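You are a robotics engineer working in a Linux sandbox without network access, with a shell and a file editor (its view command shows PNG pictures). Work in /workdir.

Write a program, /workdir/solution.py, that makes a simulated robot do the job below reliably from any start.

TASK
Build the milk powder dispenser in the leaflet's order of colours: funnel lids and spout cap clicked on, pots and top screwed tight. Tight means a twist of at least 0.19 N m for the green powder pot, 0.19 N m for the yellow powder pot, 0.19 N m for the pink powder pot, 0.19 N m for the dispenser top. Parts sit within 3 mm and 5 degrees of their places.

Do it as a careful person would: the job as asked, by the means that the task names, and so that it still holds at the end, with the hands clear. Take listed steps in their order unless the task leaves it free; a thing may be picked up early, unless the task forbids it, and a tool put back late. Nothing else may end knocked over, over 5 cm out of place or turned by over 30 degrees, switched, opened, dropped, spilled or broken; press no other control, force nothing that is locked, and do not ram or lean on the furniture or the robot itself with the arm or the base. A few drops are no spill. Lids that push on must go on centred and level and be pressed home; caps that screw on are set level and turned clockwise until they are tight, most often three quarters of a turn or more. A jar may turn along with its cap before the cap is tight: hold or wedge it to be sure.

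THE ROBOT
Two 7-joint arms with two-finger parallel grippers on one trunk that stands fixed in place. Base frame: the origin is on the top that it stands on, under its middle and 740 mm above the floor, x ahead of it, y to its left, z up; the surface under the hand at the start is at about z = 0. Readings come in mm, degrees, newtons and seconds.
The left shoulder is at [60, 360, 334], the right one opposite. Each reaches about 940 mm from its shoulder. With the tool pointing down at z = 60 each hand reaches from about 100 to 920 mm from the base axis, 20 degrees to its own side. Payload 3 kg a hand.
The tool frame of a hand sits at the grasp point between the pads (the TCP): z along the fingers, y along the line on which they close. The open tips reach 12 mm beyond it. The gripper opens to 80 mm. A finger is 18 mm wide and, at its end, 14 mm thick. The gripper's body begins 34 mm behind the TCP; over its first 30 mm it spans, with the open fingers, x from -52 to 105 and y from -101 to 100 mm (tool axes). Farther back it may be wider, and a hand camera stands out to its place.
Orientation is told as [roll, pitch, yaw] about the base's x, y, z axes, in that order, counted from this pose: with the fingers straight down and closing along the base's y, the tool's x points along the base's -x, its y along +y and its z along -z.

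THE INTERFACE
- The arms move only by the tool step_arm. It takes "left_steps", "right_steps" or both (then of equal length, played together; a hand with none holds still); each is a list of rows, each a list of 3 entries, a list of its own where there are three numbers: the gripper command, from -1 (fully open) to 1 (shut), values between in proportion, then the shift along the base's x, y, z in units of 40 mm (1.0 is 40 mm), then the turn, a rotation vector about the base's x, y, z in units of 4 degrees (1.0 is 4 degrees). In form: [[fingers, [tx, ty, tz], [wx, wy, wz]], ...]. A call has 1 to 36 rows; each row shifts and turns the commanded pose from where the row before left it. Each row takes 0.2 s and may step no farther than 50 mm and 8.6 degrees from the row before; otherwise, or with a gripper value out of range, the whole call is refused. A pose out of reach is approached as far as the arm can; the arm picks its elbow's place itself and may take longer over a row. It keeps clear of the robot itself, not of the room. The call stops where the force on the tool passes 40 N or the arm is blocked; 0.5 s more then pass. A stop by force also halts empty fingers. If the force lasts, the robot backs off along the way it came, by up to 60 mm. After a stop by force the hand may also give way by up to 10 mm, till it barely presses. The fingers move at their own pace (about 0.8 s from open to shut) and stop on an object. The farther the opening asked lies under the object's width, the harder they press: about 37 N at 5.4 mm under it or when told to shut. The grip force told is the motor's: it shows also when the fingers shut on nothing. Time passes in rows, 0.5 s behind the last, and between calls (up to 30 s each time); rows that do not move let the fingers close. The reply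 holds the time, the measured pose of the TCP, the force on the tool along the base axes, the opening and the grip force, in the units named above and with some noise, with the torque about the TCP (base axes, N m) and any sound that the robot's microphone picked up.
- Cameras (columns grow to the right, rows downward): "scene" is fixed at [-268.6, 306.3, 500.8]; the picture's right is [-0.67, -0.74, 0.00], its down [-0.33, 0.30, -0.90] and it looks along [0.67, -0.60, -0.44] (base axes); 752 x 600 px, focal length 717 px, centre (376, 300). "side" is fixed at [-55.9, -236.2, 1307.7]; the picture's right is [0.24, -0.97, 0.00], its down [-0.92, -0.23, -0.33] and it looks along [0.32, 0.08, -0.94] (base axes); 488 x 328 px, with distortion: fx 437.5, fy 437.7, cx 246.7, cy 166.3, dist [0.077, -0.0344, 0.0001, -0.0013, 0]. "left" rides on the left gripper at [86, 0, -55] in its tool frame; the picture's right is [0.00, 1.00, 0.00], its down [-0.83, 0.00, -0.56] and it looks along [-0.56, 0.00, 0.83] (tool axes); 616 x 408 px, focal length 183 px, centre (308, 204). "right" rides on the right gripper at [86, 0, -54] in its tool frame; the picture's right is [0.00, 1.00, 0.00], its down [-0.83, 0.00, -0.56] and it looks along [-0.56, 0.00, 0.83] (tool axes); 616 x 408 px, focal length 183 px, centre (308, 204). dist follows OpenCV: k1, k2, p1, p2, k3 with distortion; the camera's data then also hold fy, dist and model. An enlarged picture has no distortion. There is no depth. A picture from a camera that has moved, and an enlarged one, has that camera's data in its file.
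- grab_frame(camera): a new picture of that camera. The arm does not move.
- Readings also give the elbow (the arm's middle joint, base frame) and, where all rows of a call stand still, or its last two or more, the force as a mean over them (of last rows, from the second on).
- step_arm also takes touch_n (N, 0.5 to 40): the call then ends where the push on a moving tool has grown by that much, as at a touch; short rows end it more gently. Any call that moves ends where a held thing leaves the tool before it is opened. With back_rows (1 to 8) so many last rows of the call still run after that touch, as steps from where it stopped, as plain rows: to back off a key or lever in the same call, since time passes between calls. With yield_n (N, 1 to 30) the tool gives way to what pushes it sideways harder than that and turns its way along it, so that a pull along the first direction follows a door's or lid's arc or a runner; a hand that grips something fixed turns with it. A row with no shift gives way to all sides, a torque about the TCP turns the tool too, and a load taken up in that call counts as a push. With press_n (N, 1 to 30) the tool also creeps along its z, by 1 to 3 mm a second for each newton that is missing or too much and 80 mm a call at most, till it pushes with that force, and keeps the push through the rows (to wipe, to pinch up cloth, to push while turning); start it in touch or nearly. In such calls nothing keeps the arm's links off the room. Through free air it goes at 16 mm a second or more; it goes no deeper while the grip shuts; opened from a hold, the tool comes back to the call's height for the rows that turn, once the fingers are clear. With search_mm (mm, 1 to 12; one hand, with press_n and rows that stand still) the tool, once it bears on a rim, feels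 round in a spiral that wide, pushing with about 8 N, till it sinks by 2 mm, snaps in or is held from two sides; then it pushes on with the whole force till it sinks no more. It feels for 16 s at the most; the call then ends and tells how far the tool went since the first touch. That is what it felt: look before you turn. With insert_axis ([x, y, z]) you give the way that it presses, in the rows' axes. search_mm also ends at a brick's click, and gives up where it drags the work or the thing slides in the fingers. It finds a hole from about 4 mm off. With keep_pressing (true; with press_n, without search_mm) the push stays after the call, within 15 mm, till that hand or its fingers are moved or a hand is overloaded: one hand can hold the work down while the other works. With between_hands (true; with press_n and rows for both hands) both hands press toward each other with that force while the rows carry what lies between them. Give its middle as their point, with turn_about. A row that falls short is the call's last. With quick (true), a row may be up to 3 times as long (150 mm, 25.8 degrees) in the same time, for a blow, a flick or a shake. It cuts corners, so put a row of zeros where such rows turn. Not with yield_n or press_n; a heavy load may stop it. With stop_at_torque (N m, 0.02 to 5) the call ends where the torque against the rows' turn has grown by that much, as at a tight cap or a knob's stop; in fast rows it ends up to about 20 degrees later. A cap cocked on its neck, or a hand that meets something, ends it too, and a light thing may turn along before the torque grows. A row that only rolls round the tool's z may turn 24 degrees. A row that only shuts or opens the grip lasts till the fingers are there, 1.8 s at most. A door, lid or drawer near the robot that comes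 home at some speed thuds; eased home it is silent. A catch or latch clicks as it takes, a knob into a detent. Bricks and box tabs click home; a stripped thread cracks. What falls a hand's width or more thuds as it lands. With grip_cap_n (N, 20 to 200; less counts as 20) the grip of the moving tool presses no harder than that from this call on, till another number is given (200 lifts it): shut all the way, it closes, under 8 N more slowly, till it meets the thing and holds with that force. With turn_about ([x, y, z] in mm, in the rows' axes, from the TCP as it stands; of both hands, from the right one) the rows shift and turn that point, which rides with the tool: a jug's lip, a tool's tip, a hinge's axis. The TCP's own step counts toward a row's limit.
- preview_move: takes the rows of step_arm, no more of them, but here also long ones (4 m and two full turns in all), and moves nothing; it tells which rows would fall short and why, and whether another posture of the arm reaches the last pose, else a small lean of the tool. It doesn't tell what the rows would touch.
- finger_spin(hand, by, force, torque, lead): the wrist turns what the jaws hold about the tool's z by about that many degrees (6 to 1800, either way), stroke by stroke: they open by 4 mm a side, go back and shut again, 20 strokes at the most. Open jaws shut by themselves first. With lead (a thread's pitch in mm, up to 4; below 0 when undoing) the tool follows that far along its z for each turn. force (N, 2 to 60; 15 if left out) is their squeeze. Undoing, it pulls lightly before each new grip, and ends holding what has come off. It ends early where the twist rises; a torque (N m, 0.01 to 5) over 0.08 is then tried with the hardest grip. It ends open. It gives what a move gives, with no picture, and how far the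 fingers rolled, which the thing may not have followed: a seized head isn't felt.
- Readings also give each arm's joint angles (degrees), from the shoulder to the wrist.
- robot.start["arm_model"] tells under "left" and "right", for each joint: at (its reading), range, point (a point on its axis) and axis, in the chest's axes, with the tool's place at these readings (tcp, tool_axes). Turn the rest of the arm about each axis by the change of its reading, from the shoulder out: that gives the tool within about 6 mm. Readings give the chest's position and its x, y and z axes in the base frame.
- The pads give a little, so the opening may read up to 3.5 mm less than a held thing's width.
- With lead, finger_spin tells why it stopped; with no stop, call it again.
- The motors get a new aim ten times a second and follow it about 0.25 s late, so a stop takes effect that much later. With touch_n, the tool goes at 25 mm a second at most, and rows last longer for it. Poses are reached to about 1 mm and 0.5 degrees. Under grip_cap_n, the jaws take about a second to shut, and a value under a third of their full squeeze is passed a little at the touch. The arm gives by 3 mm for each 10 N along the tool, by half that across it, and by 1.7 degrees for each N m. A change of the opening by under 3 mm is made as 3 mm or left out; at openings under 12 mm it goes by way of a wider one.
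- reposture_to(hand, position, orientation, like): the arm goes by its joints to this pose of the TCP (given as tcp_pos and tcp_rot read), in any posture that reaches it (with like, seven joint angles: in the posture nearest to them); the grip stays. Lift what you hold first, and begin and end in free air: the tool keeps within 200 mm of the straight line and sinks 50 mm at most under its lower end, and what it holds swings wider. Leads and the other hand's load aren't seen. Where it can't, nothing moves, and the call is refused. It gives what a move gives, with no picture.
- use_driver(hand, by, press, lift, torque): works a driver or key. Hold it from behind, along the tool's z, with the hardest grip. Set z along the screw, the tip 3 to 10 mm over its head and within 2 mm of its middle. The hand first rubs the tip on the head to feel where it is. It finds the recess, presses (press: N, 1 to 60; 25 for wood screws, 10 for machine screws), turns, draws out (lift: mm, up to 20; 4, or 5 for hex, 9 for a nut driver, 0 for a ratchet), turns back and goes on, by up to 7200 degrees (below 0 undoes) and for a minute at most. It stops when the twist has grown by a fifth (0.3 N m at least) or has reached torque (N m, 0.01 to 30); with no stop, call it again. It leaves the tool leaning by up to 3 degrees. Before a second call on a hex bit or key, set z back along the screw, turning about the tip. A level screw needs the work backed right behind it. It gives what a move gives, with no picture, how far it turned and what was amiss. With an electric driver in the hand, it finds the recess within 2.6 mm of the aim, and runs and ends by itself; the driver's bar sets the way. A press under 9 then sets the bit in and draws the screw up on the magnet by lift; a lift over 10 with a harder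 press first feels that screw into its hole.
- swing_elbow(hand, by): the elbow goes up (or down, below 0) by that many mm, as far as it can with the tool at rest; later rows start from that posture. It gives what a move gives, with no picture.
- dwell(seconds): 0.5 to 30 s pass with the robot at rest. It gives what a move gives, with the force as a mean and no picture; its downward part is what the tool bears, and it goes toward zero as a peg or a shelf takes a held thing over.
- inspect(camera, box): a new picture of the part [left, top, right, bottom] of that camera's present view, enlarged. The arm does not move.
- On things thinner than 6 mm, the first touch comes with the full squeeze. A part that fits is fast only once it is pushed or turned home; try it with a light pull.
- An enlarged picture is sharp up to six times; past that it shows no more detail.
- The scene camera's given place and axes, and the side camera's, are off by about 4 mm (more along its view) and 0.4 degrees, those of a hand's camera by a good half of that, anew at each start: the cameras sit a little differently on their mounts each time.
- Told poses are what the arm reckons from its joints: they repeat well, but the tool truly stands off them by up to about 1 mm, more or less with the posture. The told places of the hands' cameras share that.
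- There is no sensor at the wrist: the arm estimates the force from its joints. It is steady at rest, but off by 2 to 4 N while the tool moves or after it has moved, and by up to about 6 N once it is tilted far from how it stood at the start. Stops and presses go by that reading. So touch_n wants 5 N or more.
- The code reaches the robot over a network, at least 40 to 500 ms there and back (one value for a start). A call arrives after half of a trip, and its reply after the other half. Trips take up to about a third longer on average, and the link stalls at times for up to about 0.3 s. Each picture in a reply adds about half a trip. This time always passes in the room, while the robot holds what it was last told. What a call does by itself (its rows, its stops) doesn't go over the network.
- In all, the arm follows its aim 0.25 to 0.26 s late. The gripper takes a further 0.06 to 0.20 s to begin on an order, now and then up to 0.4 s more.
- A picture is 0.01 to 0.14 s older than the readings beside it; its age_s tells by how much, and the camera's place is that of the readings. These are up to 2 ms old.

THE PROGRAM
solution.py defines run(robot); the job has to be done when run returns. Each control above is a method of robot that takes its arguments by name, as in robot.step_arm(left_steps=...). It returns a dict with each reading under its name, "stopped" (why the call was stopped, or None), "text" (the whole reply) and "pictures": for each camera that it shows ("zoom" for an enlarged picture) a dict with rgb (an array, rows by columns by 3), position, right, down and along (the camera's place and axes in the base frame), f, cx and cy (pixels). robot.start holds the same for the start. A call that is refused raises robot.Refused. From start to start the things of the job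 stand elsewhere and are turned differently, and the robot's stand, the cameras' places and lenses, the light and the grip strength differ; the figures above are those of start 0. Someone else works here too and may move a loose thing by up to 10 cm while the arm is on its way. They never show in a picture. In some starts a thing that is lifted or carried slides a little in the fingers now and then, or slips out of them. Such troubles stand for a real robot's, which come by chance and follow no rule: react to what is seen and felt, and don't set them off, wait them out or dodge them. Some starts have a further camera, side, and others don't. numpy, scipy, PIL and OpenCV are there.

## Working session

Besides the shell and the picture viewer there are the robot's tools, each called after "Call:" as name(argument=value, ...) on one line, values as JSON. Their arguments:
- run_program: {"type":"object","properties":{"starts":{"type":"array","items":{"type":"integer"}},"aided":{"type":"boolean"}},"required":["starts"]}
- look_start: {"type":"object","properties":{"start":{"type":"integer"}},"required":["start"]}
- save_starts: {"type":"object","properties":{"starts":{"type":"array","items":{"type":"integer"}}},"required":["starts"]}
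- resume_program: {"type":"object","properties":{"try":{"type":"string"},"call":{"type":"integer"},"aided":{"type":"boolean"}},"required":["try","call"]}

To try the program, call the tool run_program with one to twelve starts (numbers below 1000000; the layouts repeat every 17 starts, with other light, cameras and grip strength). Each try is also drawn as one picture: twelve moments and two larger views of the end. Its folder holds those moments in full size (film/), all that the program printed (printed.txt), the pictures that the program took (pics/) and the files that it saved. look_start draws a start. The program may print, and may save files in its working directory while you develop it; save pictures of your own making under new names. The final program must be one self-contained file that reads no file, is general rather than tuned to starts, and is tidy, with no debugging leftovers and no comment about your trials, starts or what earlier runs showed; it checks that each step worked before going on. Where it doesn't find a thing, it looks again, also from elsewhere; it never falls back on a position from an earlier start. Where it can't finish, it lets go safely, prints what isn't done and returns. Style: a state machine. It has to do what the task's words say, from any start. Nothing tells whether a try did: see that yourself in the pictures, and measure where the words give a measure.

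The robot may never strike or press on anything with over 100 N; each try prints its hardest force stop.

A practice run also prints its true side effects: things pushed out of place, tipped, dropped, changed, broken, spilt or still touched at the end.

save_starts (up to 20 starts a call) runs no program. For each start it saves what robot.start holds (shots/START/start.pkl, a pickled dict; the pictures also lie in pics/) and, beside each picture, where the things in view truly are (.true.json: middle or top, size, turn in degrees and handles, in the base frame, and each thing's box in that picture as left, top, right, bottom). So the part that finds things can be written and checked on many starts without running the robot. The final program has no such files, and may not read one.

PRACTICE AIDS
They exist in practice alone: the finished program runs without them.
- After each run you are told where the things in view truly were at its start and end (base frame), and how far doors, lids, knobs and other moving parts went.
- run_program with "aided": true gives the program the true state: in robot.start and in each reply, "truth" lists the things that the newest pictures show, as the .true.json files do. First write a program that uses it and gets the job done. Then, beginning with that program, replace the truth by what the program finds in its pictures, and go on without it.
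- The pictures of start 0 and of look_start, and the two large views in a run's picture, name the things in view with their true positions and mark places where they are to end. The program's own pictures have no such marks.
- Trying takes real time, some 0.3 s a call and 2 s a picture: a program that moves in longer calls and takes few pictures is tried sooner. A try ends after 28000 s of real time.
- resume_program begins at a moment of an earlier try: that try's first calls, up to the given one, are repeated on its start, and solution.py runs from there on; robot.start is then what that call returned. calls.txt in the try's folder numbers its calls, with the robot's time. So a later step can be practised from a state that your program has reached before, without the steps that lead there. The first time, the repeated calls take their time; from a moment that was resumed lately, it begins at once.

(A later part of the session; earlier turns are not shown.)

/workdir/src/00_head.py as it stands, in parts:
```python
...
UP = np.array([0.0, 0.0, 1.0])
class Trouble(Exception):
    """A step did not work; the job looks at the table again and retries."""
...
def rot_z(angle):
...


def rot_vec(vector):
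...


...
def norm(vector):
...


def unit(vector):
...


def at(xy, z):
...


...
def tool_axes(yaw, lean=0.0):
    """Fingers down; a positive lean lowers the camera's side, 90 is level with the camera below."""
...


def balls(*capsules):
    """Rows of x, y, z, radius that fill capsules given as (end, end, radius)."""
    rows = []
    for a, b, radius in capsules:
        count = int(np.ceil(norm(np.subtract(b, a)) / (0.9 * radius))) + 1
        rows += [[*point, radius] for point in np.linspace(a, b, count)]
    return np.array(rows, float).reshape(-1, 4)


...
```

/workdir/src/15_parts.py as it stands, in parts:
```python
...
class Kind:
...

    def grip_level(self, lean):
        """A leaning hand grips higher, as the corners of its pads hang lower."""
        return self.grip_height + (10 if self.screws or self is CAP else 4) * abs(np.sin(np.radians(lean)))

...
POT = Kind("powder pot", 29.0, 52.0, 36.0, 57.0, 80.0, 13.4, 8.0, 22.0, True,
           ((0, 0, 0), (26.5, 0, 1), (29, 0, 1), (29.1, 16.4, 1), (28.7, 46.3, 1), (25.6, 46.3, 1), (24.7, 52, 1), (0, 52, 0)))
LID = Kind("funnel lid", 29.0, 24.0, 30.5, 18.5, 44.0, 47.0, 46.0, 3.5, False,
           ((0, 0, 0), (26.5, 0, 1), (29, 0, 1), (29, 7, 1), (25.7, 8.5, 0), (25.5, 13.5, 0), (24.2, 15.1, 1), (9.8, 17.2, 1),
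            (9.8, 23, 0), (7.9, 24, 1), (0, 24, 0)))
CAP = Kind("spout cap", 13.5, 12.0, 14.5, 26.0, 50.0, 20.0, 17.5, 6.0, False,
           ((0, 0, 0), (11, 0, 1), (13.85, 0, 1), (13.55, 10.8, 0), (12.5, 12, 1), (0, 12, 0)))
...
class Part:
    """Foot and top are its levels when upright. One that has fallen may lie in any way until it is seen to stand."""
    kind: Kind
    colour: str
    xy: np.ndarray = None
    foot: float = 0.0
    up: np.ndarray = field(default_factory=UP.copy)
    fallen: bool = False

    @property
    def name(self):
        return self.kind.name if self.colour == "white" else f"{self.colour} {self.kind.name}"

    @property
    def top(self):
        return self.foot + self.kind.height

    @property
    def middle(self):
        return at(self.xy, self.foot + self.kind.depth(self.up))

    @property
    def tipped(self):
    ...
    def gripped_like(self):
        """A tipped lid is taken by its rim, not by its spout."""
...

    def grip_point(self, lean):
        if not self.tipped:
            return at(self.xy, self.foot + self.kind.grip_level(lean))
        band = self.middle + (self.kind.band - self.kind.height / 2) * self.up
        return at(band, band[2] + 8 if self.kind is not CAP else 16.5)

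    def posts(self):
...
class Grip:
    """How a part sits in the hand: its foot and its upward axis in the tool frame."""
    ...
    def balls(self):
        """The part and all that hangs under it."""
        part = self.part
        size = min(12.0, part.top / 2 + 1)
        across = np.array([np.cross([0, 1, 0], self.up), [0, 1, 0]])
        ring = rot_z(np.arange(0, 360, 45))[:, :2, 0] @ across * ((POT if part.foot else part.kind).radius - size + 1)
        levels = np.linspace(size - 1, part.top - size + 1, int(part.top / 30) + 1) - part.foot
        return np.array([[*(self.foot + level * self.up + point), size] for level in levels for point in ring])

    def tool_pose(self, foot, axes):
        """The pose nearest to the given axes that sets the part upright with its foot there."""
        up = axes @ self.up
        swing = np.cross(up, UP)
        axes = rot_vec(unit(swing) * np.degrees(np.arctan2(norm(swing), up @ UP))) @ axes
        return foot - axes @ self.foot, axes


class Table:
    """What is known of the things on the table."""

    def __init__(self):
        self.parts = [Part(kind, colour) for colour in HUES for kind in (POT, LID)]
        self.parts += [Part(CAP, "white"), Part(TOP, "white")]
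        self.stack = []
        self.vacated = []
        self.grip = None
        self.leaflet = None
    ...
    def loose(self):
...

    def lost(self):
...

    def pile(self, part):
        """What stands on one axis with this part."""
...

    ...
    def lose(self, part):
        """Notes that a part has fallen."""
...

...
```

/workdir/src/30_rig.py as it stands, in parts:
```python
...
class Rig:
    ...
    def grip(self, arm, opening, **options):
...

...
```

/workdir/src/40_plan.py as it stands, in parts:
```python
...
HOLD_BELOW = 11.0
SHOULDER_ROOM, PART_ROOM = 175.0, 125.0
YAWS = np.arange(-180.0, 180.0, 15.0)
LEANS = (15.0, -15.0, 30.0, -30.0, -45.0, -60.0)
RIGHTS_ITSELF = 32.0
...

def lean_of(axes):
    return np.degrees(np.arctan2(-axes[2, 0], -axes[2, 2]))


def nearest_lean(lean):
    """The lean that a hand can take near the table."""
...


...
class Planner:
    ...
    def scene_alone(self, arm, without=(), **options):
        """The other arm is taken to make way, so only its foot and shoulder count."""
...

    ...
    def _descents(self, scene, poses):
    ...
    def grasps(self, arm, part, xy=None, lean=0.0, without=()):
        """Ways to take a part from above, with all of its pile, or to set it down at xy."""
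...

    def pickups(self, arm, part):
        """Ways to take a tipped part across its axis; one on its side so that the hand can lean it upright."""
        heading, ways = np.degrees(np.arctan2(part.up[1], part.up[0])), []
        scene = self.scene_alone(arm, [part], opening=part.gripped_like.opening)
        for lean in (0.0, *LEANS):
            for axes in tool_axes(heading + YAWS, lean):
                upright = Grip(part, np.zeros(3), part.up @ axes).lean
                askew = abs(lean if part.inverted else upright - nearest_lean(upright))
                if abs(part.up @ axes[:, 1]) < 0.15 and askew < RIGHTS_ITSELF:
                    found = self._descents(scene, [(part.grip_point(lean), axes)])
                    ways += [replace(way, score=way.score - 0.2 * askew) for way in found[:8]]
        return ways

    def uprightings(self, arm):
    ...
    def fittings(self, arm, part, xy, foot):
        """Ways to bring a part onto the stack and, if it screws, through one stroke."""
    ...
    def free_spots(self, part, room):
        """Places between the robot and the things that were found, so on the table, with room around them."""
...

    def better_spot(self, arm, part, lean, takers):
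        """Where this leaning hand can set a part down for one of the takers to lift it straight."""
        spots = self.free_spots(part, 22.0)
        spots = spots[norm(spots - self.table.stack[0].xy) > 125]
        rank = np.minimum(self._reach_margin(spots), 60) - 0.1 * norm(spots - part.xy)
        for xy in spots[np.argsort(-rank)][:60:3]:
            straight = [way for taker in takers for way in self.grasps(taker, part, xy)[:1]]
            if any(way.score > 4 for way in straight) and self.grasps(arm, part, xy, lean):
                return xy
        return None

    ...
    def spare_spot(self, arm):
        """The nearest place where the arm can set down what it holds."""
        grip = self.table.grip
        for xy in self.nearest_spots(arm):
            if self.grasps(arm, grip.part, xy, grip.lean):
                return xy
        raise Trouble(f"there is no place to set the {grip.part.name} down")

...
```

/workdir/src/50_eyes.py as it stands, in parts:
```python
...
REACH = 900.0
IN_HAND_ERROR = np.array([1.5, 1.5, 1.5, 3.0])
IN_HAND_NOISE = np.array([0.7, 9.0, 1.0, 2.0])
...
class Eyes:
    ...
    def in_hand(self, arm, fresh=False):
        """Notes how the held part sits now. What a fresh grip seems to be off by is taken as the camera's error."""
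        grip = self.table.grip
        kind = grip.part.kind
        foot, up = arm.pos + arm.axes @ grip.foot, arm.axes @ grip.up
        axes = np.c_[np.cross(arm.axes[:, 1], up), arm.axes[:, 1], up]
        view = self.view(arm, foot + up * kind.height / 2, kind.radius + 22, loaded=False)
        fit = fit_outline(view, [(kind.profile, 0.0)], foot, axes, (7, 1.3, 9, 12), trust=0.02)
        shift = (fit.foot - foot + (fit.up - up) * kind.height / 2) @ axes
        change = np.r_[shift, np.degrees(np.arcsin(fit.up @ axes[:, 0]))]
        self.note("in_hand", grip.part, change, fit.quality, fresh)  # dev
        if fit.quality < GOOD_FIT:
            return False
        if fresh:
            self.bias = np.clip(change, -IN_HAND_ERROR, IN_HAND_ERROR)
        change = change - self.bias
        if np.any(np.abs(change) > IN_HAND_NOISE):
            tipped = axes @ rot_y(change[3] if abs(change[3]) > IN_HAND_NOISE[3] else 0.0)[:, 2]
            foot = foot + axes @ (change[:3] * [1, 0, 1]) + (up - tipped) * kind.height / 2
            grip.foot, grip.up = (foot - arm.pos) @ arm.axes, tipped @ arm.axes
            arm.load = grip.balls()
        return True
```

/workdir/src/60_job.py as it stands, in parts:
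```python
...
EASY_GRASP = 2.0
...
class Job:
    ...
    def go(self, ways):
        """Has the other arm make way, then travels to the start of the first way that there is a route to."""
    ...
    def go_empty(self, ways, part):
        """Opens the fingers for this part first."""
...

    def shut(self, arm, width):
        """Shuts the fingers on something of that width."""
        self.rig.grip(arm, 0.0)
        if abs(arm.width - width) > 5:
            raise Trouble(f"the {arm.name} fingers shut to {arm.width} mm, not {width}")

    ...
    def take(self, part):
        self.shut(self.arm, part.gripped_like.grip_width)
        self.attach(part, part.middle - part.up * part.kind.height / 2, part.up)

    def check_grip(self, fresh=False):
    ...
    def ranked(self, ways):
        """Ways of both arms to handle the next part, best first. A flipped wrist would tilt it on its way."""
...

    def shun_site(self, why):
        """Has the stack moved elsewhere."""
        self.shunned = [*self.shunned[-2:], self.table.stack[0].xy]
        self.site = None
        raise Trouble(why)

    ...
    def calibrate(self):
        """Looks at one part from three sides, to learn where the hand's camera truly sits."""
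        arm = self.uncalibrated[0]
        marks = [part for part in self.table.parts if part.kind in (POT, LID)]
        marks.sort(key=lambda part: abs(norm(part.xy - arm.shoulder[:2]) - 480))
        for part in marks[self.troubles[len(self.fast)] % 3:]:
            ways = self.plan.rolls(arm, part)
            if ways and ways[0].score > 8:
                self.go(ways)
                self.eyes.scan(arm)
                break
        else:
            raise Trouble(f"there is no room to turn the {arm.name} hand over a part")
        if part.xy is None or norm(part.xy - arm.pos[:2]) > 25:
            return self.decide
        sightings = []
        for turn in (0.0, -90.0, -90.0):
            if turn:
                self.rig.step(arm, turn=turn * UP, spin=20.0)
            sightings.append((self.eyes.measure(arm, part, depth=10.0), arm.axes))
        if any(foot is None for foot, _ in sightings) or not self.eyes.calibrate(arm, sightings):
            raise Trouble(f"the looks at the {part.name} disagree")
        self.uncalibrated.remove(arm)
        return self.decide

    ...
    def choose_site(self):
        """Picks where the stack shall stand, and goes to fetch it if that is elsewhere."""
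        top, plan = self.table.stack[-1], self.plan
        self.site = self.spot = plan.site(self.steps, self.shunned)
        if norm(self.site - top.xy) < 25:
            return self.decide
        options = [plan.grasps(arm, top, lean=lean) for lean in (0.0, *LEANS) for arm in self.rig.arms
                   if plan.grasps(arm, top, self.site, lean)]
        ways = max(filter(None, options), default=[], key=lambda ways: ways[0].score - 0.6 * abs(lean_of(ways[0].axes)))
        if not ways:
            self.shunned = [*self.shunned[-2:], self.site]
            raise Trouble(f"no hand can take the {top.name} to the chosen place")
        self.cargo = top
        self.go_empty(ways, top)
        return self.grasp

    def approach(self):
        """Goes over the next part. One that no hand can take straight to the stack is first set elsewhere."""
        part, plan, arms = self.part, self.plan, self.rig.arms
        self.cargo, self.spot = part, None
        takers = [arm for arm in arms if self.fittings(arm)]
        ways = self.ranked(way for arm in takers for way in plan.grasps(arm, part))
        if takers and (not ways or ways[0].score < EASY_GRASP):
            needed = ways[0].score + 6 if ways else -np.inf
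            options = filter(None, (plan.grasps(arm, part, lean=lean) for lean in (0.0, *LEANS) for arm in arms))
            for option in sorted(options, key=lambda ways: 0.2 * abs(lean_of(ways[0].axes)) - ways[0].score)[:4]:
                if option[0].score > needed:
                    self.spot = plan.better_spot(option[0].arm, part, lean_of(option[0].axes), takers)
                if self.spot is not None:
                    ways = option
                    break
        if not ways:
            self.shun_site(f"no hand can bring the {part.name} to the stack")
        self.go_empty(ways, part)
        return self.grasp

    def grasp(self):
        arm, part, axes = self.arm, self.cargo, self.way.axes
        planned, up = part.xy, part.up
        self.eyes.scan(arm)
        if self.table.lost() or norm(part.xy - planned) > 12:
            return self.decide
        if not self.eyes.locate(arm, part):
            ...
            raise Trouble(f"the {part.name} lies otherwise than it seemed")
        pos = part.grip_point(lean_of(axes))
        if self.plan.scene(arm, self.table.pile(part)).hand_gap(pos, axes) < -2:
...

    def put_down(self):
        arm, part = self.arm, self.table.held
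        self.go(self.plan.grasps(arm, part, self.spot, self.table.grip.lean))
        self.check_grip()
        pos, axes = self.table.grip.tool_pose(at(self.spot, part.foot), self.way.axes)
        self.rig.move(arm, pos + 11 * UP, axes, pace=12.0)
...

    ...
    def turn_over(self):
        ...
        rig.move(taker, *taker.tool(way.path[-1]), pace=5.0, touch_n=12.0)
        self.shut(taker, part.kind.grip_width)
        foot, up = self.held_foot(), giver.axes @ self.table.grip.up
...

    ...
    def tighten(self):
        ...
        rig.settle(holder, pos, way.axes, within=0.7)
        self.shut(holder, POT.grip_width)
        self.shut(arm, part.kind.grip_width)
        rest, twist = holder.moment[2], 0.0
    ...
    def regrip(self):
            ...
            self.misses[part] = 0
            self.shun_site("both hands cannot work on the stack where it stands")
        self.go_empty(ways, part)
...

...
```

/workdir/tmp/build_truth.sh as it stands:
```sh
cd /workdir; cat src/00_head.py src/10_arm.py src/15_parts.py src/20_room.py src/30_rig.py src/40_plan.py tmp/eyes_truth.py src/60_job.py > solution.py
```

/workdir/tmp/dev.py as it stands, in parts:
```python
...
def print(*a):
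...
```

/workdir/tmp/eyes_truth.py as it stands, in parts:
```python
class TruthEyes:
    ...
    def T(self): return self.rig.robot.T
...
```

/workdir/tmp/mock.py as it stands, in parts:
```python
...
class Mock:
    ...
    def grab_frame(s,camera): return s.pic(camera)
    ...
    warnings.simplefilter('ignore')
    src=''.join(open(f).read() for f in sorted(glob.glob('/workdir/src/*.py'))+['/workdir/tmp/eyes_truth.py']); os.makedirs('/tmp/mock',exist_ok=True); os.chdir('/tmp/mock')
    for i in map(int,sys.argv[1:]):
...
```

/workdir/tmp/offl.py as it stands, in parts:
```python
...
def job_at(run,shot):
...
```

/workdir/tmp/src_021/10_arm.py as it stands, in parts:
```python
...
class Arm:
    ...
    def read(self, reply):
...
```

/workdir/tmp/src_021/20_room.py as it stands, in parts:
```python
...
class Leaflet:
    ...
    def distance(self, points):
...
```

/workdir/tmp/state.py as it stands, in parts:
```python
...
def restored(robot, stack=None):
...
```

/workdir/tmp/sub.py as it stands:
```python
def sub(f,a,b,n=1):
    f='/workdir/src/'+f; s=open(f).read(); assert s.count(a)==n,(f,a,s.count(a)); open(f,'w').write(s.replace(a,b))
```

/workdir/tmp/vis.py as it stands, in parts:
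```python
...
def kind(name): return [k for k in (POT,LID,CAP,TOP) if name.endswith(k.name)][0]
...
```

```bash
cd /workdir; rm -rf tmp/src_028; cp -r src tmp/src_028; cat > tmp/ed1.py <<'EOF'
import sys; sys.path.insert(0,'/workdir/tmp')
from sub import sub
sub('50_eyes.py','IN_HAND_ERROR = np.array([1.5, 1.5, 1.5, 3.0])','IN_HAND_ERROR = np.array([2.2, 2.0, 3.5, 10.0])')
sub('50_eyes.py','''        """Notes how the held part sits now. What a fresh grip seems to be off by is taken as the camera's error."""''',
'''        """Notes how the held part sits now. As much as a fresh grip seems to be off by may be the camera's error."""''')
sub('50_eyes.py','''        change = change - self.bias
''','''        change = change - np.clip(change, np.minimum(self.bias, 0), np.maximum(self.bias, 0))
''')
sub('15_parts.py','''    def grip_level(self, lean):''','''    @property
    def squeeze(self):
        """The most that the fingers may press; a lid goes oval in a hard grip."""
        return 200.0 if self.screws or self is CAP else 24.0

    def grip_level(self, lean):''')
sub('60_job.py','''    def shut(self, arm, width):
        """Shuts the fingers on something of that width."""
        self.rig.grip(arm, 0.0)
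        if abs(arm.width - width) > 5:
            raise Trouble(f"the {arm.name} fingers shut to {arm.width} mm, not {width}")''',
'''    def shut(self, arm, kind):
        """Shuts the fingers on a part of that kind."""
        self.rig.grip(arm, 0.0, grip_cap_n=kind.squeeze)
        if abs(arm.width - kind.grip_width) > 5:
            raise Trouble(f"the {arm.name} fingers shut to {arm.width} mm, not {kind.grip_width}")''')
sub('60_job.py','self.shut(self.arm, part.gripped_like.grip_width)','self.shut(self.arm, part.gripped_like)')
sub('60_job.py','self.shut(taker, part.kind.grip_width)','self.shut(taker, part.kind)')
sub('60_job.py','''        self.shut(holder, POT.grip_width)
        self.shut(arm, part.kind.grip_width)''','''        self.shut(holder, POT)
        self.shut(arm, part.kind)''')
# planner
sub('40_plan.py','''    def pickups(self, arm, part):
        """Ways to take a tipped part across its axis; one on its side so that the hand can lean it upright."""
        heading, ways = np.degrees(np.arctan2(part.up[1], part.up[0])), []
        scene = self.scene_alone(arm, [part], opening=part.gripped_like.opening)''',
'''    def pickups(self, arm, part, without=()):
        """Ways to take a tipped part across its axis; one on its side best so that the hand can lean it upright."""
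        heading, ways = np.degrees(np.arctan2(part.up[1], part.up[0])), []
        scene = self.scene_alone(arm, [part, *without], opening=part.gripped_like.opening)''')
sub('40_plan.py','''                if abs(part.up @ axes[:, 1]) < 0.15 and askew < RIGHTS_ITSELF:
                    found = self._descents(scene, [(part.grip_point(lean), axes)])
                    ways += [replace(way, score=way.score - 0.2 * askew) for way in found[:8]]
        return ways
''','''                if abs(part.up @ axes[:, 1]) < 0.15:
                    found = self._descents(scene, [(part.grip_point(lean), axes)])
                    ways += [replace(way, score=way.score - (0.2 * askew if askew < RIGHTS_ITSELF else 50)) for way in found[:8]]
        return ways

    def any_grasps(self, part, without=()):
        """Lists of ways to take a standing part, one for each arm and lean that will do; the best first."""
        options = (self.grasps(arm, part, lean=lean, without=without) for lean in (0.0, *LEANS) for arm in self.rig.arms)
        return sorted(filter(None, options), key=lambda ways: 0.2 * abs(lean_of(ways[0].axes)) - ways[0].score)

    def obstacles(self, part):
        """Things near a part that no hand can take, nearest first, if one could take it without them."""
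        near = [p for p in self.table.parts if p is not part and not p.tipped and norm(p.xy - part.xy) < ELBOW_ROOM]
        if any(self.pickups(arm, part, near) for arm in self.rig.arms) if part.tipped else self.any_grasps(part, near):
            return sorted((p for p in near if p is self.table.pile(p)[-1]), key=lambda p: norm(p.xy - part.xy))
        return []
''')
sub('40_plan.py','SHOULDER_ROOM, PART_ROOM = 175.0, 125.0','SHOULDER_ROOM, PART_ROOM, ELBOW_ROOM = 175.0, 125.0, 150.0')
sub('40_plan.py','''    def better_spot(self, arm, part, lean, takers):
        """Where this leaning hand can set a part down for one of the takers to lift it straight."""
        spots = self.free_spots(part, 22.0)
        spots = spots[norm(spots - self.table.stack[0].xy) > 125]
''','''    def better_spot(self, arm, part, lean, takers, wanted):
        """Where this leaning hand can set a part down, clear of the wanted one, for a taker to lift it straight."""
        spots = self.free_spots(part, 22.0)
        spots = spots[norm(spots - self.table.stack[0].xy) > 125]
        if part is not wanted:
            spots = spots[norm(spots - wanted.xy) > ELBOW_ROOM + 10]
''')
sub('40_plan.py','self.grasps(arm, grip.part, xy, grip.lean):','self.grasps(arm, grip.part, xy, nearest_lean(grip.lean)):')
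sub('60_job.py','''    def shun_site(self, why):''','''    def shifts(self, part, takers, needed=-np.inf):
        """Ways with more than the needed score to fetch a part for a better spot, which is noted."""
        for ways in self.plan.any_grasps(part)[:4]:
            if ways[0].score > needed:
                self.spot = self.plan.better_spot(ways[0].arm, part, lean_of(ways[0].axes), takers, self.cargo)
                if self.spot is not None:
                    return ways
        return []

    def shun_site(self, why):''')
sub('60_job.py','''        part, plan, arms = self.part, self.plan, self.rig.arms
        self.cargo, self.spot = part, None
        takers = [arm for arm in arms if self.fittings(arm)]
        ways = self.ranked(way for arm in takers for way in plan.grasps(arm, part))
        if takers and (not ways or ways[0].score < EASY_GRASP):
            needed = ways[0].score + 6 if ways else -np.inf
            options = filter(None, (plan.grasps(arm, part, lean=lean) for lean in (0.0, *LEANS) for arm in arms))
            for option in sorted(options, key=lambda ways: 0.2 * abs(lean_of(ways[0].axes)) - ways[0].score)[:4]:
                if option[0].score > needed:
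                    self.spot = plan.better_spot(option[0].arm, part, lean_of(option[0].axes), takers)
                if self.spot is not None:
                    ways = option
                    break
        if not ways:
            self.shun_site(f"no hand can bring the {part.name} to the stack")
        self.go_empty(ways, part)
        return self.grasp
''','''        part = self.part
        self.cargo, self.spot = part, None
        takers = [arm for arm in self.rig.arms if self.fittings(arm)]
        if not takers:
            self.shun_site(f"no hand can fit the {part.name} where the stack stands")
        ways = self.ranked(way for arm in takers for way in self.plan.grasps(arm, part))
        if not ways or ways[0].score < EASY_GRASP:
            ways = self.shifts(part, takers, ways[0].score + 6 if ways else -np.inf) or ways
        if not ways:
            return self.make_room
        self.go_empty(ways, part)
        return self.grasp

    def make_room(self):
        """Goes to set aside the nearest thing that keeps the hands from the wanted part."""
        for part in self.plan.obstacles(self.cargo):
            ways = self.shifts(part, self.rig.arms)
            if ways:
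                self.cargo = part
                self.go_empty(ways, part)
                return self.grasp
        self.table.lose(self.cargo)
        self.shun_site(f"no hand can take the {self.cargo.name} where it is")
''')
sub('60_job.py','''        self.go(self.plan.grasps(arm, part, self.spot, self.table.grip.lean))
        self.check_grip()
''','''        ways = self.plan.grasps(arm, part, self.spot, nearest_lean(self.table.grip.lean))
        if not ways:
            self.spot = self.plan.spare_spot(arm)
            return self.put_down
        self.go(ways)
        self.check_grip()
''')
sub('60_job.py','''        if not ways:
            self.table.lose(part)
            raise Trouble(f"no hand can take the {part.name} as it lies")
''','''        if not ways:
            return self.make_room
''')
EOF
python3 tmp/ed1.py; sed -n 1,200p tmp/mock.py | head -150; cat tmp/eyes_truth.py; cat tmp/mk_resume.py; cat tmp/e17.py; cat tmp/build.sh
```

```text
"""Kinematic stand-in for the robot, to test planning without the simulator."""
import sys,pickle,glob,json,time,os,copy
import numpy as np
class Mock:
    class Refused(Exception): pass
    def __init__(s,ns,i,things=None):
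        s.ns=ns; st=pickle.load(open(f'/workdir/shots/{i}/start.pkl','rb'))
        s.T={}
        for f in glob.glob(f'/workdir/shots/{i}/pics/*.true.json'):
            for t in json.load(open(f))['things']: s.T[t['name']]=t
        if things: things(s.T)
        s.A={h:ns['Arm'](h,st) for h in('left','right')}; s.J={h:a.joints for h,a in s.A.items()}; s.W={'left':80.,'right':80.}
        s.held={}; s.tw=0; s.n=0; s.stack=[]; s.travel=0
        s.start=dict(st,truth=list(copy.deepcopy(s.T).values()))
    def reply(s,text='',stopped=None):
        ns=s.ns; r={'text':text,'stopped':stopped,'truth':list(copy.deepcopy(s.T).values()),'pictures':{}}; s.n+=1
        for h,a in s.A.items():
            p,R=a.tool(s.J[h]); r.update({h+'_tcp_pos':p,h+'_tcp_rot':ns['Rotation'].from_matrix(R@ns['TOOL_DOWN']).as_euler('xyz',degrees=True),h+'_joint angles':s.J[h],h+'_wrist_force':[0,0,0],h+'_moment':[0,0,-s.tw],h+'_grip_width':s.W[h]})
        return r
    def setj(s,h,J):
        d=s.A[h].tool(J)[0]-s.A[h].tool(s.J[h])[0]; s.J[h]=J
        if s.held.get(h):
            for n in (s.stack if s.held[h] in s.stack and len(s.stack)>1 else [s.held[h]]): s.T[n]['centre']=list(np.array(s.T[n]['centre'])+d)
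    def step_arm(s,left_steps=None,right_steps=None,**k):
        h='left' if left_steps else 'right'; rows=left_steps or right_steps; a=s.A[h]
        sh=np.sum([r[1] for r in rows],0)*40; tu=np.sum([r[2] for r in rows],0)*4; w=(1-rows[0][0])*40; text=''; stop=None
        p,R=a.tool(s.J[h])
        if w<1 and s.W[h]>w and not s.held.get(h) and abs(R[2,2])>.5:
            n=min(s.T,key=lambda n:np.linalg.norm(np.array(s.T[n]['centre'])-p)+(0 if not s.stack or n not in s.stack[:-1] else 99)); s.held[h]=n; s.W[h]=18.5 if 'lid' in n else s.T[n]['size'][0]
        elif w<1 and abs(R[2,2])<.5 and not s.held.get(h): s.W[h]=58
        elif w>1: s.W[h]=w; s.held[h]=None; s.tw=0
        if abs(tu[2]+2)<.01: s.tw+=.2
        if 'touch_n' in k and s.held.get(h):
            n=s.held[h]; t=s.T[n]; foot=t['centre'][2]-t['size'][2]/2
            if n in s.stack or n=='blue powder pot': floor=s.stack.index(n)//2*54 if n in s.stack else 0
            elif np.linalg.norm(np.array(t['centre'][:2])-s.T['blue powder pot']['centre'][:2])>30: floor=0
            else:
                if not s.stack: s.stack.append('blue powder pot')
                b=[m for m in s.stack if ('pot' if 'lid' in n else 'lid') in m][-1]; floor=s.T[b]['centre'][2]-s.T[b]['size'][2]/2+(47 if 'lid' in n else 19 if 'cap' in n else 13.4)
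            if foot+sh[2]<floor: sh[2]=floor-foot; stop='touch'; s.pending=n
        if k.get('press_n',0)>5 and s.held.get(h):
            n=s.held[h]
            if n not in s.stack:
                sh[2]-=1 if 'lid' in n else 1.5 if 'cap' in n else 5.4; text='heard: snap' if 'lid' in n or 'cap' in n else ''
                s.setj(h,a.follow(s.J[h],sh)[-1]); sh=sh*0; s.stack.append(n)
        path=a.follow(s.J[h],sh,tu)
        if a.slack(path).min()<0: text='out of reach'; print('LIMIT',path[0].round(),path[-1].round()); path=np.clip(path,a.low+.1,a.high-.1)
        s.setj(h,path[-1])
        if stop and not s.stack and s.pending=='blue powder pot': s.stack.append(s.pending)
        return s.reply(text,stop)
    def reposture_to(s,hand,position,orientation,like):
        s.travel+=1; s.setj(hand,np.array(like)); return s.reply()
    def pic(s,key):
        r=s.reply(); r['pictures']={key:{'rgb':np.zeros((4,4,3),np.uint8)}}; return r
    def grab_frame(s,camera): return s.pic(camera)
    def inspect(s,camera,box): return s.pic('zoom')
    def dwell(s,seconds): return s.reply()
if __name__=='__main__':
    import io,contextlib,warnings,traceback
    warnings.simplefilter('ignore')
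    src=''.join(open(f).read() for f in sorted(glob.glob('/workdir/src/*.py'))+['/workdir/tmp/eyes_truth.py']); os.makedirs('/tmp/mock',exist_ok=True); os.chdir('/tmp/mock')
    for i in map(int,sys.argv[1:]):
        ns={'__name__':'__main__'}; exec(src,ns); m=Mock(ns,i); t=time.time(); out=io.StringIO(); err=''
        try:
            with contextlib.redirect_stdout(out): j=ns['Job'](m); j.run()
        except Exception as e: err=traceback.format_exc()[-600:] if 'Trouble' not in type(e).__name__ else str(e)
        print(i,'%.0fs'%(time.time()-t),'calls',m.n,'travel',m.travel,'site',j.table.parts[0].xy.round(),len(j.fast),err,[l[:70] for l in out.getvalue().split('\n')[:-1] if not l.startswith('The')][:12],flush=True)


class TruthEyes:
    def __init__(self, rig, table):
        self.rig, self.table = rig, table; self.log = []
    @property
    def T(self): return self.rig.robot.T
    def read_leaflet(self):
        L = self.T['dispenser leaflet']; self.table.leaflet = Leaflet(np.array(L['centre'][:2]) - 5.5 * rot_z(L['yaw'])[:2, 1], L['yaw']); return list(HUES)
    def scan(self, arm):
        for p in self.table.parts:
            if p is not self.table.held: p.xy = np.array(self.T[p.name]['centre'][:2])
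    def measure(self, arm, part, depth=0): return at(part.xy, 0)
    def calibrate(self, arm, s): return True
    def locate(self, arm, part):
        self.table.place(part, self.T[part.name]['centre']); return True
    def in_hand(self, arm, fresh=False): return True
    def note(self, what, *a):
        if what == 'hold': print('hold %d/%d/%d' % a[:3])
Eyes = TruthEyes
"""python3 tmp/mk_resume.py RUN SHOT : writes tmp/state.py that restores the job's knowledge from a logged shot."""
import sys,pickle,numpy as np
run,shot=sys.argv[1],int(sys.argv[2])
d=pickle.load(open(f'/workdir/runs/{run}/shot_{shot:03d}.pkl','rb'))
print('call',d['call'],d['stack'],d['held'])
s=dict(stack=d['stack'],known={k:None if v is None else v.tolist() for k,v in d['known'].items()},leaflet=[d['leaflet'][0].tolist(),float(d['leaflet'][1])])
open('/workdir/tmp/state.py','w').write('\nSTATE = '+repr(s)+'''
def restored(robot, stack=None):
    job = Job(robot); t = job.table; by = {p.name: p for p in t.parts}
    for n, xy in STATE['known'].items(): by[n].xy = None if xy is None else np.array(xy)
    t.leaflet = Leaflet(np.array(STATE['leaflet'][0]), STATE['leaflet'][1]); job.uncalibrated = []
    for n in stack or STATE['stack']:
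        p = by[n]
        if t.stack: p.foot = t.seat_of(p).foot + p.kind.seats; p.xy = t.stack[0].xy
        t.stack.append(p); job.fast.append(p)
    return job
''')

def run(robot):
    for h in ('left', 'right'):
        if h not in robot.start['pictures']: robot.start['pictures'][h] = robot.grab_frame(camera=h)['pictures'][h]
    job = Job(robot); t = job.table
    t.leaflet = Leaflet(np.array(STATE['leaflet'][0]), STATE['leaflet'][1]); t.stack, job.fast = job.steps[:1], job.steps[:1]
    job.rig.call('grab_frame', camera='scene'); job.uncalibrated = []
    for a in job.rig.arms: job.rig.grip(a, 80.0)
    for p in t.parts: p.fallen = job.eyes.T.get(p.name, {'tilt': 99})['tilt'] > 30
    go = job.go
    def spy(ways):
        arm = go(ways); print(f'[{job.eyes.calls}] {traceback.extract_stack(limit=2)[0].name} {job.cargo and job.cargo.name} {arm.name} score {job.way.score:.0f} lean {lean_of(job.way.axes):.0f} {arm.pos.round()}'); return arm
    job.go = spy; job.take_stand = job.decide; job.choose_site = job.approach = lambda: None
    job.run(); job.rig.call('grab_frame', camera='scene')
    print([(p.name, job.eyes.T[p.name]['tilt']) for p in t.parts if job.eyes.T[p.name]['tilt']])
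cd /workdir
if [ $# -eq 0 ]; then cat src/*.py | grep -v '  # dev$' > solution.py; else cat src/*.py $@ > solution.py; fi
python3 -m py_compile solution.py && rm -rf __pycache__
```

```bash
cd /workdir; cat > tmp/ed2.py <<'EOF'
import sys; sys.path.insert(0,'/workdir/tmp')
from sub import sub
sub('60_job.py','''    def shun_site(self, why):
        """Has the stack moved elsewhere."""
        self.shunned = [*self.shunned[-2:], self.table.stack[0].xy]
        self.site = None
        raise Trouble(why)
''','''    def shun(self, xy):
        """Has the stack's place chosen anew, and not here."""
        self.shunned, self.site = [*self.shunned[-2:], xy], None
''')
sub('60_job.py','''            self.shunned = [*self.shunned[-2:], self.site]
''','''            self.shun(self.site)
''')
sub('60_job.py','''            self.shun_site(f"no hand can fit the {part.name} where the stack stands")''','''            self.shun(self.table.stack[0].xy)
            raise Trouble(f"no hand can fit the {part.name} where the stack stands")''')
sub('60_job.py','''                self.cargo = part
                self.go_empty(ways, part)
                return self.grasp
        self.table.lose(self.cargo)
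        self.shun_site(f"no hand can take the {self.cargo.name} where it is")
''','''                self.cargo = part
                self.shun(part.xy)
                self.go_empty(ways, part)
                return self.grasp
        self.shun(self.table.stack[0].xy)
        self.table.lose(self.cargo)
        raise Trouble(f"no hand can take the {self.cargo.name} where it is")
''')
sub('60_job.py','''            self.shun_site("both hands cannot work on the stack where it stands")''','''            self.shun(part.xy)
            raise Trouble("both hands cannot work on the stack where it stands")''')
sub('40_plan.py','''        """Things near a part that no hand can take, nearest first, if one could take it without them."""
        near = [p for p in self.table.parts if p is not part and not p.tipped and norm(p.xy - part.xy) < ELBOW_ROOM]
''','''        """The stack and the things near a part, nearest first, if a hand could take the part without them."""
        near = [p for p in self.table.parts if p is not part and not p.tipped
                and (p in self.table.stack or norm(p.xy - part.xy) < ELBOW_ROOM)]
''')
EOF
python3 tmp/ed2.py; grep -n shun_site src/*.py; cat > tmp/t_57.py <<'EOF'
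exec(open('/workdir/tmp/offl.py').read())
j,d=job_at('028_start46',93); g=j.table.grip; print(g.lean, len(j.plan.grasps(j.arm,g.part,np.array([240.,-40]),nearest_lean(g.lean+3))))
j,d=job_at('028_start57',90); t=j.table; p=t.part(POT,'yellow'); T=d['truth'][p.name]; print(T)
p.xy=np.array(T['centre'][:2]); p.fallen=True
for h in range(0,360,45):
    p.up=rot_z(h)[:,0]; t0=time.time()
    w=sorted((w for a in j.rig.arms for w in j.plan.pickups(a,p)),key=lambda w:-w.score)
    print(h,len(w),w and (w[0].score,lean_of(w[0].axes)),time.time()-t0)
    if not w:
        j.cargo=p; ob=j.plan.obstacles(p); print([o.name for o in ob]); ws=j.shifts(ob[0],j.rig.arms); print(len(ws),j.spot,ws[0].score,lean_of(ws[0].axes),time.time()-t0)
EOF
OPENBLAS_NUM_THREADS=1 python3 tmp/t_57.py; grep -n "stopped\|left the" runs/028_start57/log.txt | cut -c1-150; python3 tmp/mk_resume.py 028_start57 72; sed -n '/yellow powder pot/,$p' runs/028_start57/log.txt | grep -n "^\[" | head -12
```

```text
30.100000000000005 115
{'name': 'yellow powder pot', 'centre': [336.0, -17.0, 29.0], 'size': [58.0, 58.0, 52.0], 'yaw': 56.0, 'tilt': 90, 'foot_top_z': [-2.0, 60.0]}
0 0 [] 0.011894941329956055
['green funnel lid']
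240 [ 400. -260.] 20.110575634028734 -0.0 2.6905014514923096
45 0 [] 0.012566089630126953
['green funnel lid']
240 [ 400. -260.] 20.110575634028734 -0.0 2.733488082885742
90 0 [] 0.013688802719116211
['green funnel lid']
240 [ 400. -260.] 20.110575634028734 -0.0 2.7850959300994873
135 0 [] 0.013286590576171875
[]
91:   call 189 step_arm ['stopped in row 3 (left hand): the held thing left the tool; the commanded pose is now the measured one']
92:carry: the left hand was stopped: stopped in row 3 (left hand): the held thing left the tool; the commanded pose is now the measured one
120:   call 244 step_arm ['stopped in row 5 (right hand): the held thing left the tool; the commanded pose is now the measured one']
121:carry: the right hand was stopped: stopped in row 5 (right hand): the held thing left the tool; the commanded pose is now the measured one
call 249 ['blue powder pot', 'blue funnel lid', 'green powder pot', 'green funnel lid'] None
4:[23] search blue funnel lid left score 21 lean -0 spot None
7:[27] calibrate blue funnel lid right score 19 lean -0 spot None
15:[40] calibrate blue funnel lid left score 15 lean -0 spot None
22:[49] go_empty blue funnel lid left score 18 lean -0 spot [320. -80.]
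28:[65] put_down blue funnel lid left score 17 lean -0 spot [320. -80.]
30:[73] go_empty blue funnel lid left score 22 lean -0 spot None
36:[86] carry blue funnel lid left score 21 lean -0 spot None
43:[100] go_empty green powder pot right score 19 lean -0 spot None
49:[115] carry green powder pot right score 17 lean -0 spot None
66:[175] go_empty green funnel lid left score 10 lean -0 spot None
74:[195] search green funnel lid right score 21 lean -0 spot None
77:[200] go_empty green funnel lid left score 14 lean 15 spot NoneTraceback (most recent call last):
  File "/workdir/tmp/t_57.py", line 10, in <module>
    j.cargo=p; ob=j.plan.obstacles(p); print([o.name for o in ob]); ws=j.shifts(ob[0],j.rig.arms); print(len(ws),j.spot,ws[0].score,lean_of(ws[0].axes),time.time()-t0)
                                                                                ~~^^^
IndexError: list index out of range
```

```bash
cd /workdir; cat > tmp/t_57.py <<'EOF'
exec(open('/workdir/tmp/offl.py').read())
j,d=job_at('028_start57',90); t=j.table; p=t.part(POT,'yellow'); T=d['truth'][p.name]
p.xy=np.array(T['centre'][:2]); p.fallen=True
print({q.name:q.xy for q in t.parts}, t.leaflet, t.leaflet.distance(at(p.xy,30)))
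for h in range(0,360,30):
    p.up=rot_z(h)[:,0]; t0=time.time()
    w=sorted((w for a in j.rig.arms for w in j.plan.pickups(a,p,t.parts)),key=lambda w:-w.score)
    print(h,len(w),w and (w[0].score,lean_of(w[0].axes)),sorted(set((round(lean_of(x.axes))) for x in w)))
EOF
OPENBLAS_NUM_THREADS=1 python3 tmp/t_57.py; cd tmp; python3 shots.py 2 700 028_start57:89,90
```

```text
{'blue powder pot': array([313.4, -71.1]), 'blue funnel lid': array([313.4, -71.1]), 'green powder pot': array([313.4, -71.1]), 'green funnel lid': array([313.4, -71.1]), 'yellow powder pot': array([336., -17.]), 'yellow funnel lid': array([ 60.1, 182.2]), 'pink powder pot': array([ 519.6, -294.8]), 'pink funnel lid': array([ 646.2, -481.7]), 'spout cap': array([ 264., -169.]), 'dispenser top': array([ 406.8, -171.6])} Leaflet(middle=array([524.8,   1.2]), yaw=np.float64(-43.65)) 59.31655908682707
0 106 (np.float64(-2.5559023203292472), np.float64(-0.0)) [-45, -30, -15, 0, 15, 30]
30 132 (np.float64(-1.7675179870423934), np.float64(-29.999999999999996)) [-60, -45, -30, -15, 0, 15, 30]
60 121 (np.float64(-2.5767234773697014), np.float64(-29.999999999999996)) [-60, -45, -30, -15, 0, 15, 30]
90 119 (np.float64(0.1185828071779298), np.float64(-0.0)) [-60, -45, -30, -15, 0, 15, 30]
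120 0 [] []
150 0 [] []
180 74 (np.float64(4.636868075947045), np.float64(-45.0)) [-45, -30, -15, 15, 30]
210 119 (np.float64(14.368910518327663), np.float64(-45.0)) [-60, -45, -30, -15, 0, 15, 30]
240 111 (np.float64(15.795537089939858), np.float64(-45.0)) [-60, -45, -30, -15, 0, 15, 30]
270 89 (np.float64(10.020914933531149), np.float64(29.999999999999996)) [-60, -45, -30, -15, 15, 30]
300 0 [] []
330 0 [] []
```

View /workdir/tmp/m.png

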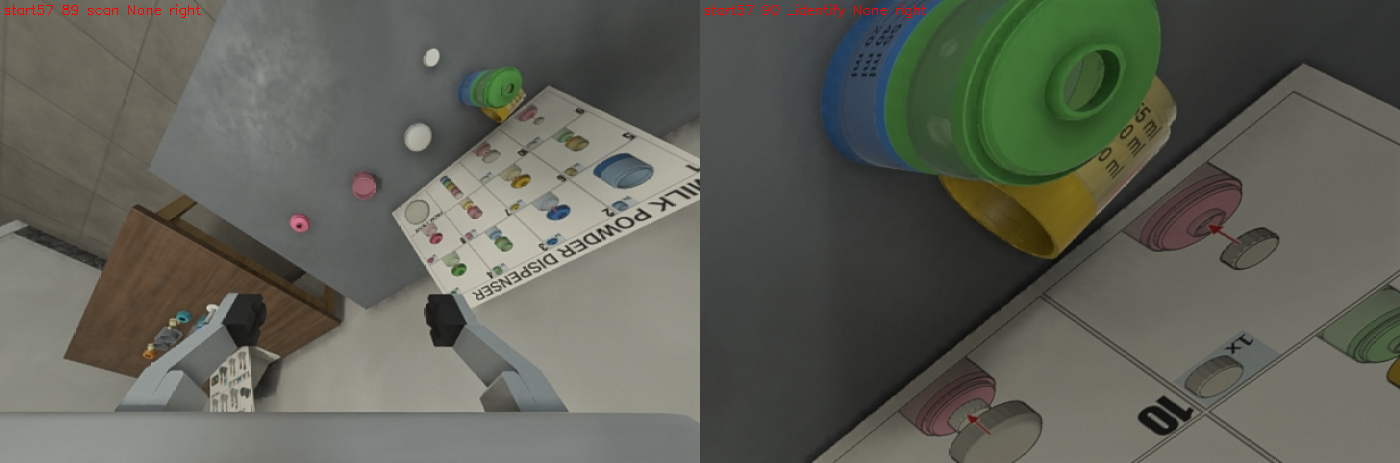

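```bash
cd /workdir; cat > tmp/ed3.py <<'EOF'
import sys; sys.path.insert(0,'/workdir/tmp')
from sub import sub
sub('40_plan.py','''def lean_of(axes):
    return np.degrees(np.arctan2(-axes[2, 0], -axes[2, 2]))


''','')
sub('00_head.py','''def balls(*capsules):''','''def lean_of(axes):
    return np.degrees(np.arctan2(-axes[2, 0], -axes[2, 2]))


def balls(*capsules):''')
sub('15_parts.py','''    def grip_point(self, lean):
        if not self.tipped:
            return at(self.xy, self.foot + self.kind.grip_level(lean))
        band = self.middle + (self.kind.band - self.kind.height / 2) * self.up
        return at(band, band[2] + 8 if self.kind is not CAP else 16.5)
''','''    def grip_point(self, axes):
        """Where a tool in these axes takes it."""
        if not self.tipped:
            return at(self.xy, self.foot + self.kind.grip_level(lean_of(axes)))
        band = self.middle + (self.kind.band - self.kind.height / 2) * self.up
        return at(band, 16.5) if self.kind is CAP else band + 8 * unit(UP - axes[2, 1] * axes[:, 1])
''')
sub('60_job.py','part.grip_point(lean_of(axes))','part.grip_point(axes)')
sub('40_plan.py','''        for lean in (0.0, *LEANS):
            for axes in tool_axes(heading + YAWS, lean):
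                upright = Grip(part, np.zeros(3), part.up @ axes).lean
                askew = abs(lean if part.inverted else upright - nearest_lean(upright))
                if abs(part.up @ axes[:, 1]) < 0.15:
                    found = self._descents(scene, [(part.grip_point(lean), axes)])
                    ways += [replace(way, score=way.score - (0.2 * askew if askew < RIGHTS_ITSELF else 50)) for way in found[:8]]
        return ways
''','''        rolls = (0.0, 20.0, -20.0) if part.kind.screws and not part.inverted else (0.0,)
        for lean, roll in product((0.0, *LEANS), rolls):
            for axes in rot_vec(roll * part.up) @ tool_axes(heading + YAWS, lean):
                upright = Grip(part, np.zeros(3), part.up @ axes).lean
                askew = abs(lean if part.inverted else upright - nearest_lean(upright))
                cost = 0.4 * abs(roll) + (0.2 * askew if askew < RIGHTS_ITSELF else 50)
                if abs(part.up @ axes[:, 1]) < 0.15:
                    found = self._descents(scene, [(part.grip_point(axes), axes)])
                    ways += [replace(way, score=way.score - cost) for way in found[:8]]
        return ways
''')
EOF
python3 tmp/ed3.py; OPENBLAS_NUM_THREADS=1 python3 tmp/t_57.py; python3 tmp/mk_resume.py 028_start57 71; sed -n 116,128p runs/028_start57/log.txt | cut -c1-150; sed -n 240,252p runs/028_start57/calls.txt | cut -c1-150
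cat > tmp/e18.py <<'EOF'

def run(robot):
    for h in ('left', 'right'):
        if h not in robot.start['pictures']: robot.start['pictures'][h] = robot.grab_frame(camera=h)['pictures'][h]
    job = restored(robot); t = job.table
    for a in job.rig.arms: job.rig.grip(a, 80.0)
    for p in t.lost(): t.lose(p)
    job.site = t.stack[0].xy; job.uncalibrated = list(job.rig.arms) if CALIBRATE else []
    go = job.go
    def spy(ways):
        arm = go(ways); print(f'[{job.eyes.calls}] {traceback.extract_stack(limit=2)[0].name} {job.cargo and job.cargo.name} {arm.name} score {job.way.score:.0f} lean {lean_of(job.way.axes):.0f} {arm.pos.round()} spot {job.spot}'); return arm
    job.go = spy; job.take_stand = job.decide
    job.run()
CALIBRATE = True
EOF
sh tmp/build.sh tmp/dev.py tmp/state.py tmp/e18.py; cat tmp/state.py | head -3 | cut -c1-900
```

```text
{'blue powder pot': array([313.4, -71.1]), 'blue funnel lid': array([313.4, -71.1]), 'green powder pot': array([313.4, -71.1]), 'green funnel lid': array([313.4, -71.1]), 'yellow powder pot': array([336., -17.]), 'yellow funnel lid': array([ 60.1, 182.2]), 'pink powder pot': array([ 519.6, -294.8]), 'pink funnel lid': array([ 646.2, -481.7]), 'spout cap': array([ 264., -169.]), 'dispenser top': array([ 406.8, -171.6])} Leaflet(middle=array([524.8,   1.2]), yaw=np.float64(-43.65)) 59.31655908682707
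0 247 (np.float64(5.165544545344492), np.float64(-2.553873327165579e-15)) [-45, -30, -15, 0, 15, 30]
30 355 (np.float64(-1.7675179870423934), np.float64(-29.999999999999996)) [-60, -45, -30, -15, 0, 15, 30]
60 352 (np.float64(-2.5767234773697014), np.float64(-29.999999999999996)) [-60, -45, -30, -15, 0, 15, 30]
90 279 (np.float64(3.6613281816998686), np.float64(2.553873327165579e-15)) [-60, -45, -30, -15, 0, 15, 30]
120 173 (np.float64(0.9300309428134526), np.float64(-3.0454365806812278e-15)) [-45, -30, -15, 0, 15, 30]
150 175 (np.float64(2.8440773032039015), np.float64(29.999999999999996)) [-45, -30, -15, 0, 15, 30]
180 215 (np.float64(7.1892161377956825), np.float64(15.000000000000002)) [-45, -30, -15, 0, 15, 30]
210 300 (np.float64(14.368910518327663), np.float64(-45.0)) [-60, -45, -30, -15, 0, 15, 30]
240 314 (np.float64(15.795537089939858), np.float64(-45.0)) [-60, -45, -30, -15, 0, 15, 30]
270 233 (np.float64(10.020914933531149), np.float64(29.999999999999996)) [-60, -45, -30, -15, 0, 15, 30]
300 173 (np.float64(5.577784288935733), np.float64(29.999999999999986)) [-45, -30, -15, 0, 15, 30]
330 175 (np.float64(4.1785127721251065), np.float64(15.000000000000002)) [-45, -30, -15, 0, 15, 30]
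call 248 ['blue powder pot', 'blue funnel lid', 'green powder pot', 'green funnel lid'] None
[236] go_empty yellow powder pot right score 19 lean -0 spot None
  scan #68 right yelpot [-0.  1.]
  measure #69 yellow powder pot right err [-0.64  0.79] z 0.1 q 0.68 tilt 0
  in_hand #70 yellow powder pot [-0.47 -0.88  0.43  0.42] q 0.63 fresh true [-1.75 -0.6   0.01] 0 w 57.0
   call 244 step_arm ['stopped in row 5 (right hand): the held thing left the tool; the commanded pose is now the measured one']
carry: the right hand was stopped: stopped in row 5 (right hand): the held thing left the tool; the commanded pose is now the measured one
   TRUTH MOVED yellow powder pot [340.0, -10.0, 30.0] [336.0, -17.0, 29.0] 90
[247] search yellow powder pot right score 19 lean -0 spot None
    cand #72 yellow powder pot [364.  -2.] 0.49 -0.03 0.00
    cand #72 yellow funnel lid [364.  -2.] 0.19 0.47 1.00
  scan #71 right yelpot [-1.  0.]
approach_tipped: no hand can take the yellow powder pot as it lies
[249] search yellow powder pot right score 24 lean -0 spot None
240 456.1 s step_arm
241 458.2 s step_arm
242 458.7 s inspect
243 461.1 s step_arm
244 463.3 s step_arm
245 465.3 s step_arm
246 467.7 s reposture_to
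247 469.8 s reposture_to
248 470.3 s grab_frame
249 471.1 s inspect
250 474.0 s grab_frame
251 474.8 s inspect
252 477.7 s grab_frame

STATE = {'stack': ['blue powder pot', 'blue funnel lid', 'green powder pot', 'green funnel lid'], 'known': {'blue powder pot': [313.3917167445833, -71.14620127956438], 'blue funnel lid': [313.3917167445833, -71.14620127956438], 'green powder pot': [313.3917167445833, -71.14620127956438], 'green funnel lid': [313.3917167445833, -71.14620127956438], 'yellow powder pot': None, 'yellow funnel lid': [60.097987907634064, 182.19039531876058], 'pink powder pot': [519.6480748904803, -294.79787318164813], 'pink funnel lid': [646.1916370504043, -481.6665208300422], 'spout cap': [263.96873119710875, -169.0156941834618], 'dispenser top': [406.79858279901396, -171.644835879382]}, 'leaflet': [[524.8, 1.2000000000000002], -43.65]}
def restored(robot, stack=None):
```

```bash
cd /workdir; python3 - <<'EOF'
import sys; sys.path.insert(0,'/workdir/tmp')
from sub import sub
sub('60_job.py','marks = [part for part in self.table.parts if part.kind in (POT, LID)]','marks = [part for part in self.table.loose() if part.kind in (POT, LID) and not part.fallen]')
EOF
sh tmp/build.sh tmp/dev.py tmp/state.py tmp/e18.py
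```

```text
(no output)
```

Call:
resume_program(try="028_start57", call=247, aided=true)

```text
start 57: the program ran to its end; ended at 491 s after 14 calls; force stops 0; side effects: none; picture: runs/029_start57/film.png
truly, at the start (base frame, mm): blue powder pot middle [346.0, -264.0, 26.0], turned 62.0 degrees; blue funnel lid middle [188.0, -156.0, 12.0], turned 41.0 degrees; green powder pot middle [437.0, -442.0, 26.0], turned -85.0 degrees; green funnel lid middle [292.0, -352.0, 12.0], turned -123.0 degrees; yellow powder pot middle [192.0, 84.0, 26.0], turned -165.0 degrees; yellow funnel lid middle [62.0, 180.0, 12.0], turned 125.0 degrees; pink powder pot middle [519.0, -294.0, 26.0], turned -1.0 degrees; pink funnel lid middle [645.0, -478.0, 12.0], turned -131.0 degrees; spout cap middle [264.0, -170.0, 6.0], turned 132.0 degrees; dispenser top middle [407.0, -172.0, 14.0], turned 86.0 degrees; dispenser leaflet middle [527.0, 7.0, 133.0], turned -44.0 degrees
truly, at the end (base frame, mm): blue powder pot middle [314.0, -72.0, 26.0], turned -29.0 degrees; blue funnel lid middle [314.0, -72.0, 58.0], turned 48.0 degrees; green powder pot middle [314.0, -72.0, 80.0], turned -169.0 degrees; green funnel lid middle [314.0, -72.0, 112.0], turned -64.0 degrees; yellow powder pot middle [336.0, -17.0, 29.0], turned 56.0 degrees; yellow funnel lid middle [62.0, 180.0, 12.0], turned 125.0 degrees; pink powder pot middle [519.0, -294.0, 26.0], turned -1.0 degrees; pink funnel lid middle [645.0, -478.0, 12.0], turned -131.0 degrees; spout cap middle [264.0, -170.0, 6.0], turned 132.0 degrees; dispenser top middle [407.0, -172.0, 14.0], turned 86.0 degrees; dispenser leaflet middle [527.0, 7.0, 133.0], turned -44.0 degrees
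calibrate: there is no room to turn the left hand over a part
calibrate: there is no room to turn the left hand over a part
calibrate: there is no room to turn the left hand over a part
calibrate: there is no room to turn the left hand over a part
calibrate: there is no room to turn the left hand over a part
calibrate: there is no room to turn the left hand over a part
calibrate: there is no room to turn the left hand over a part
calibrate: there is no room to turn the left hand over a part
calibrate: there is no room to turn the left hand over a part
calibrate: there is no room to turn the left hand over a part
calibrate: there is no room to turn the left hand over a part
Not done: yellow powder pot, yellow funnel lid, pink powder pot, pink funnel lid, spout cap, dispenser top
```

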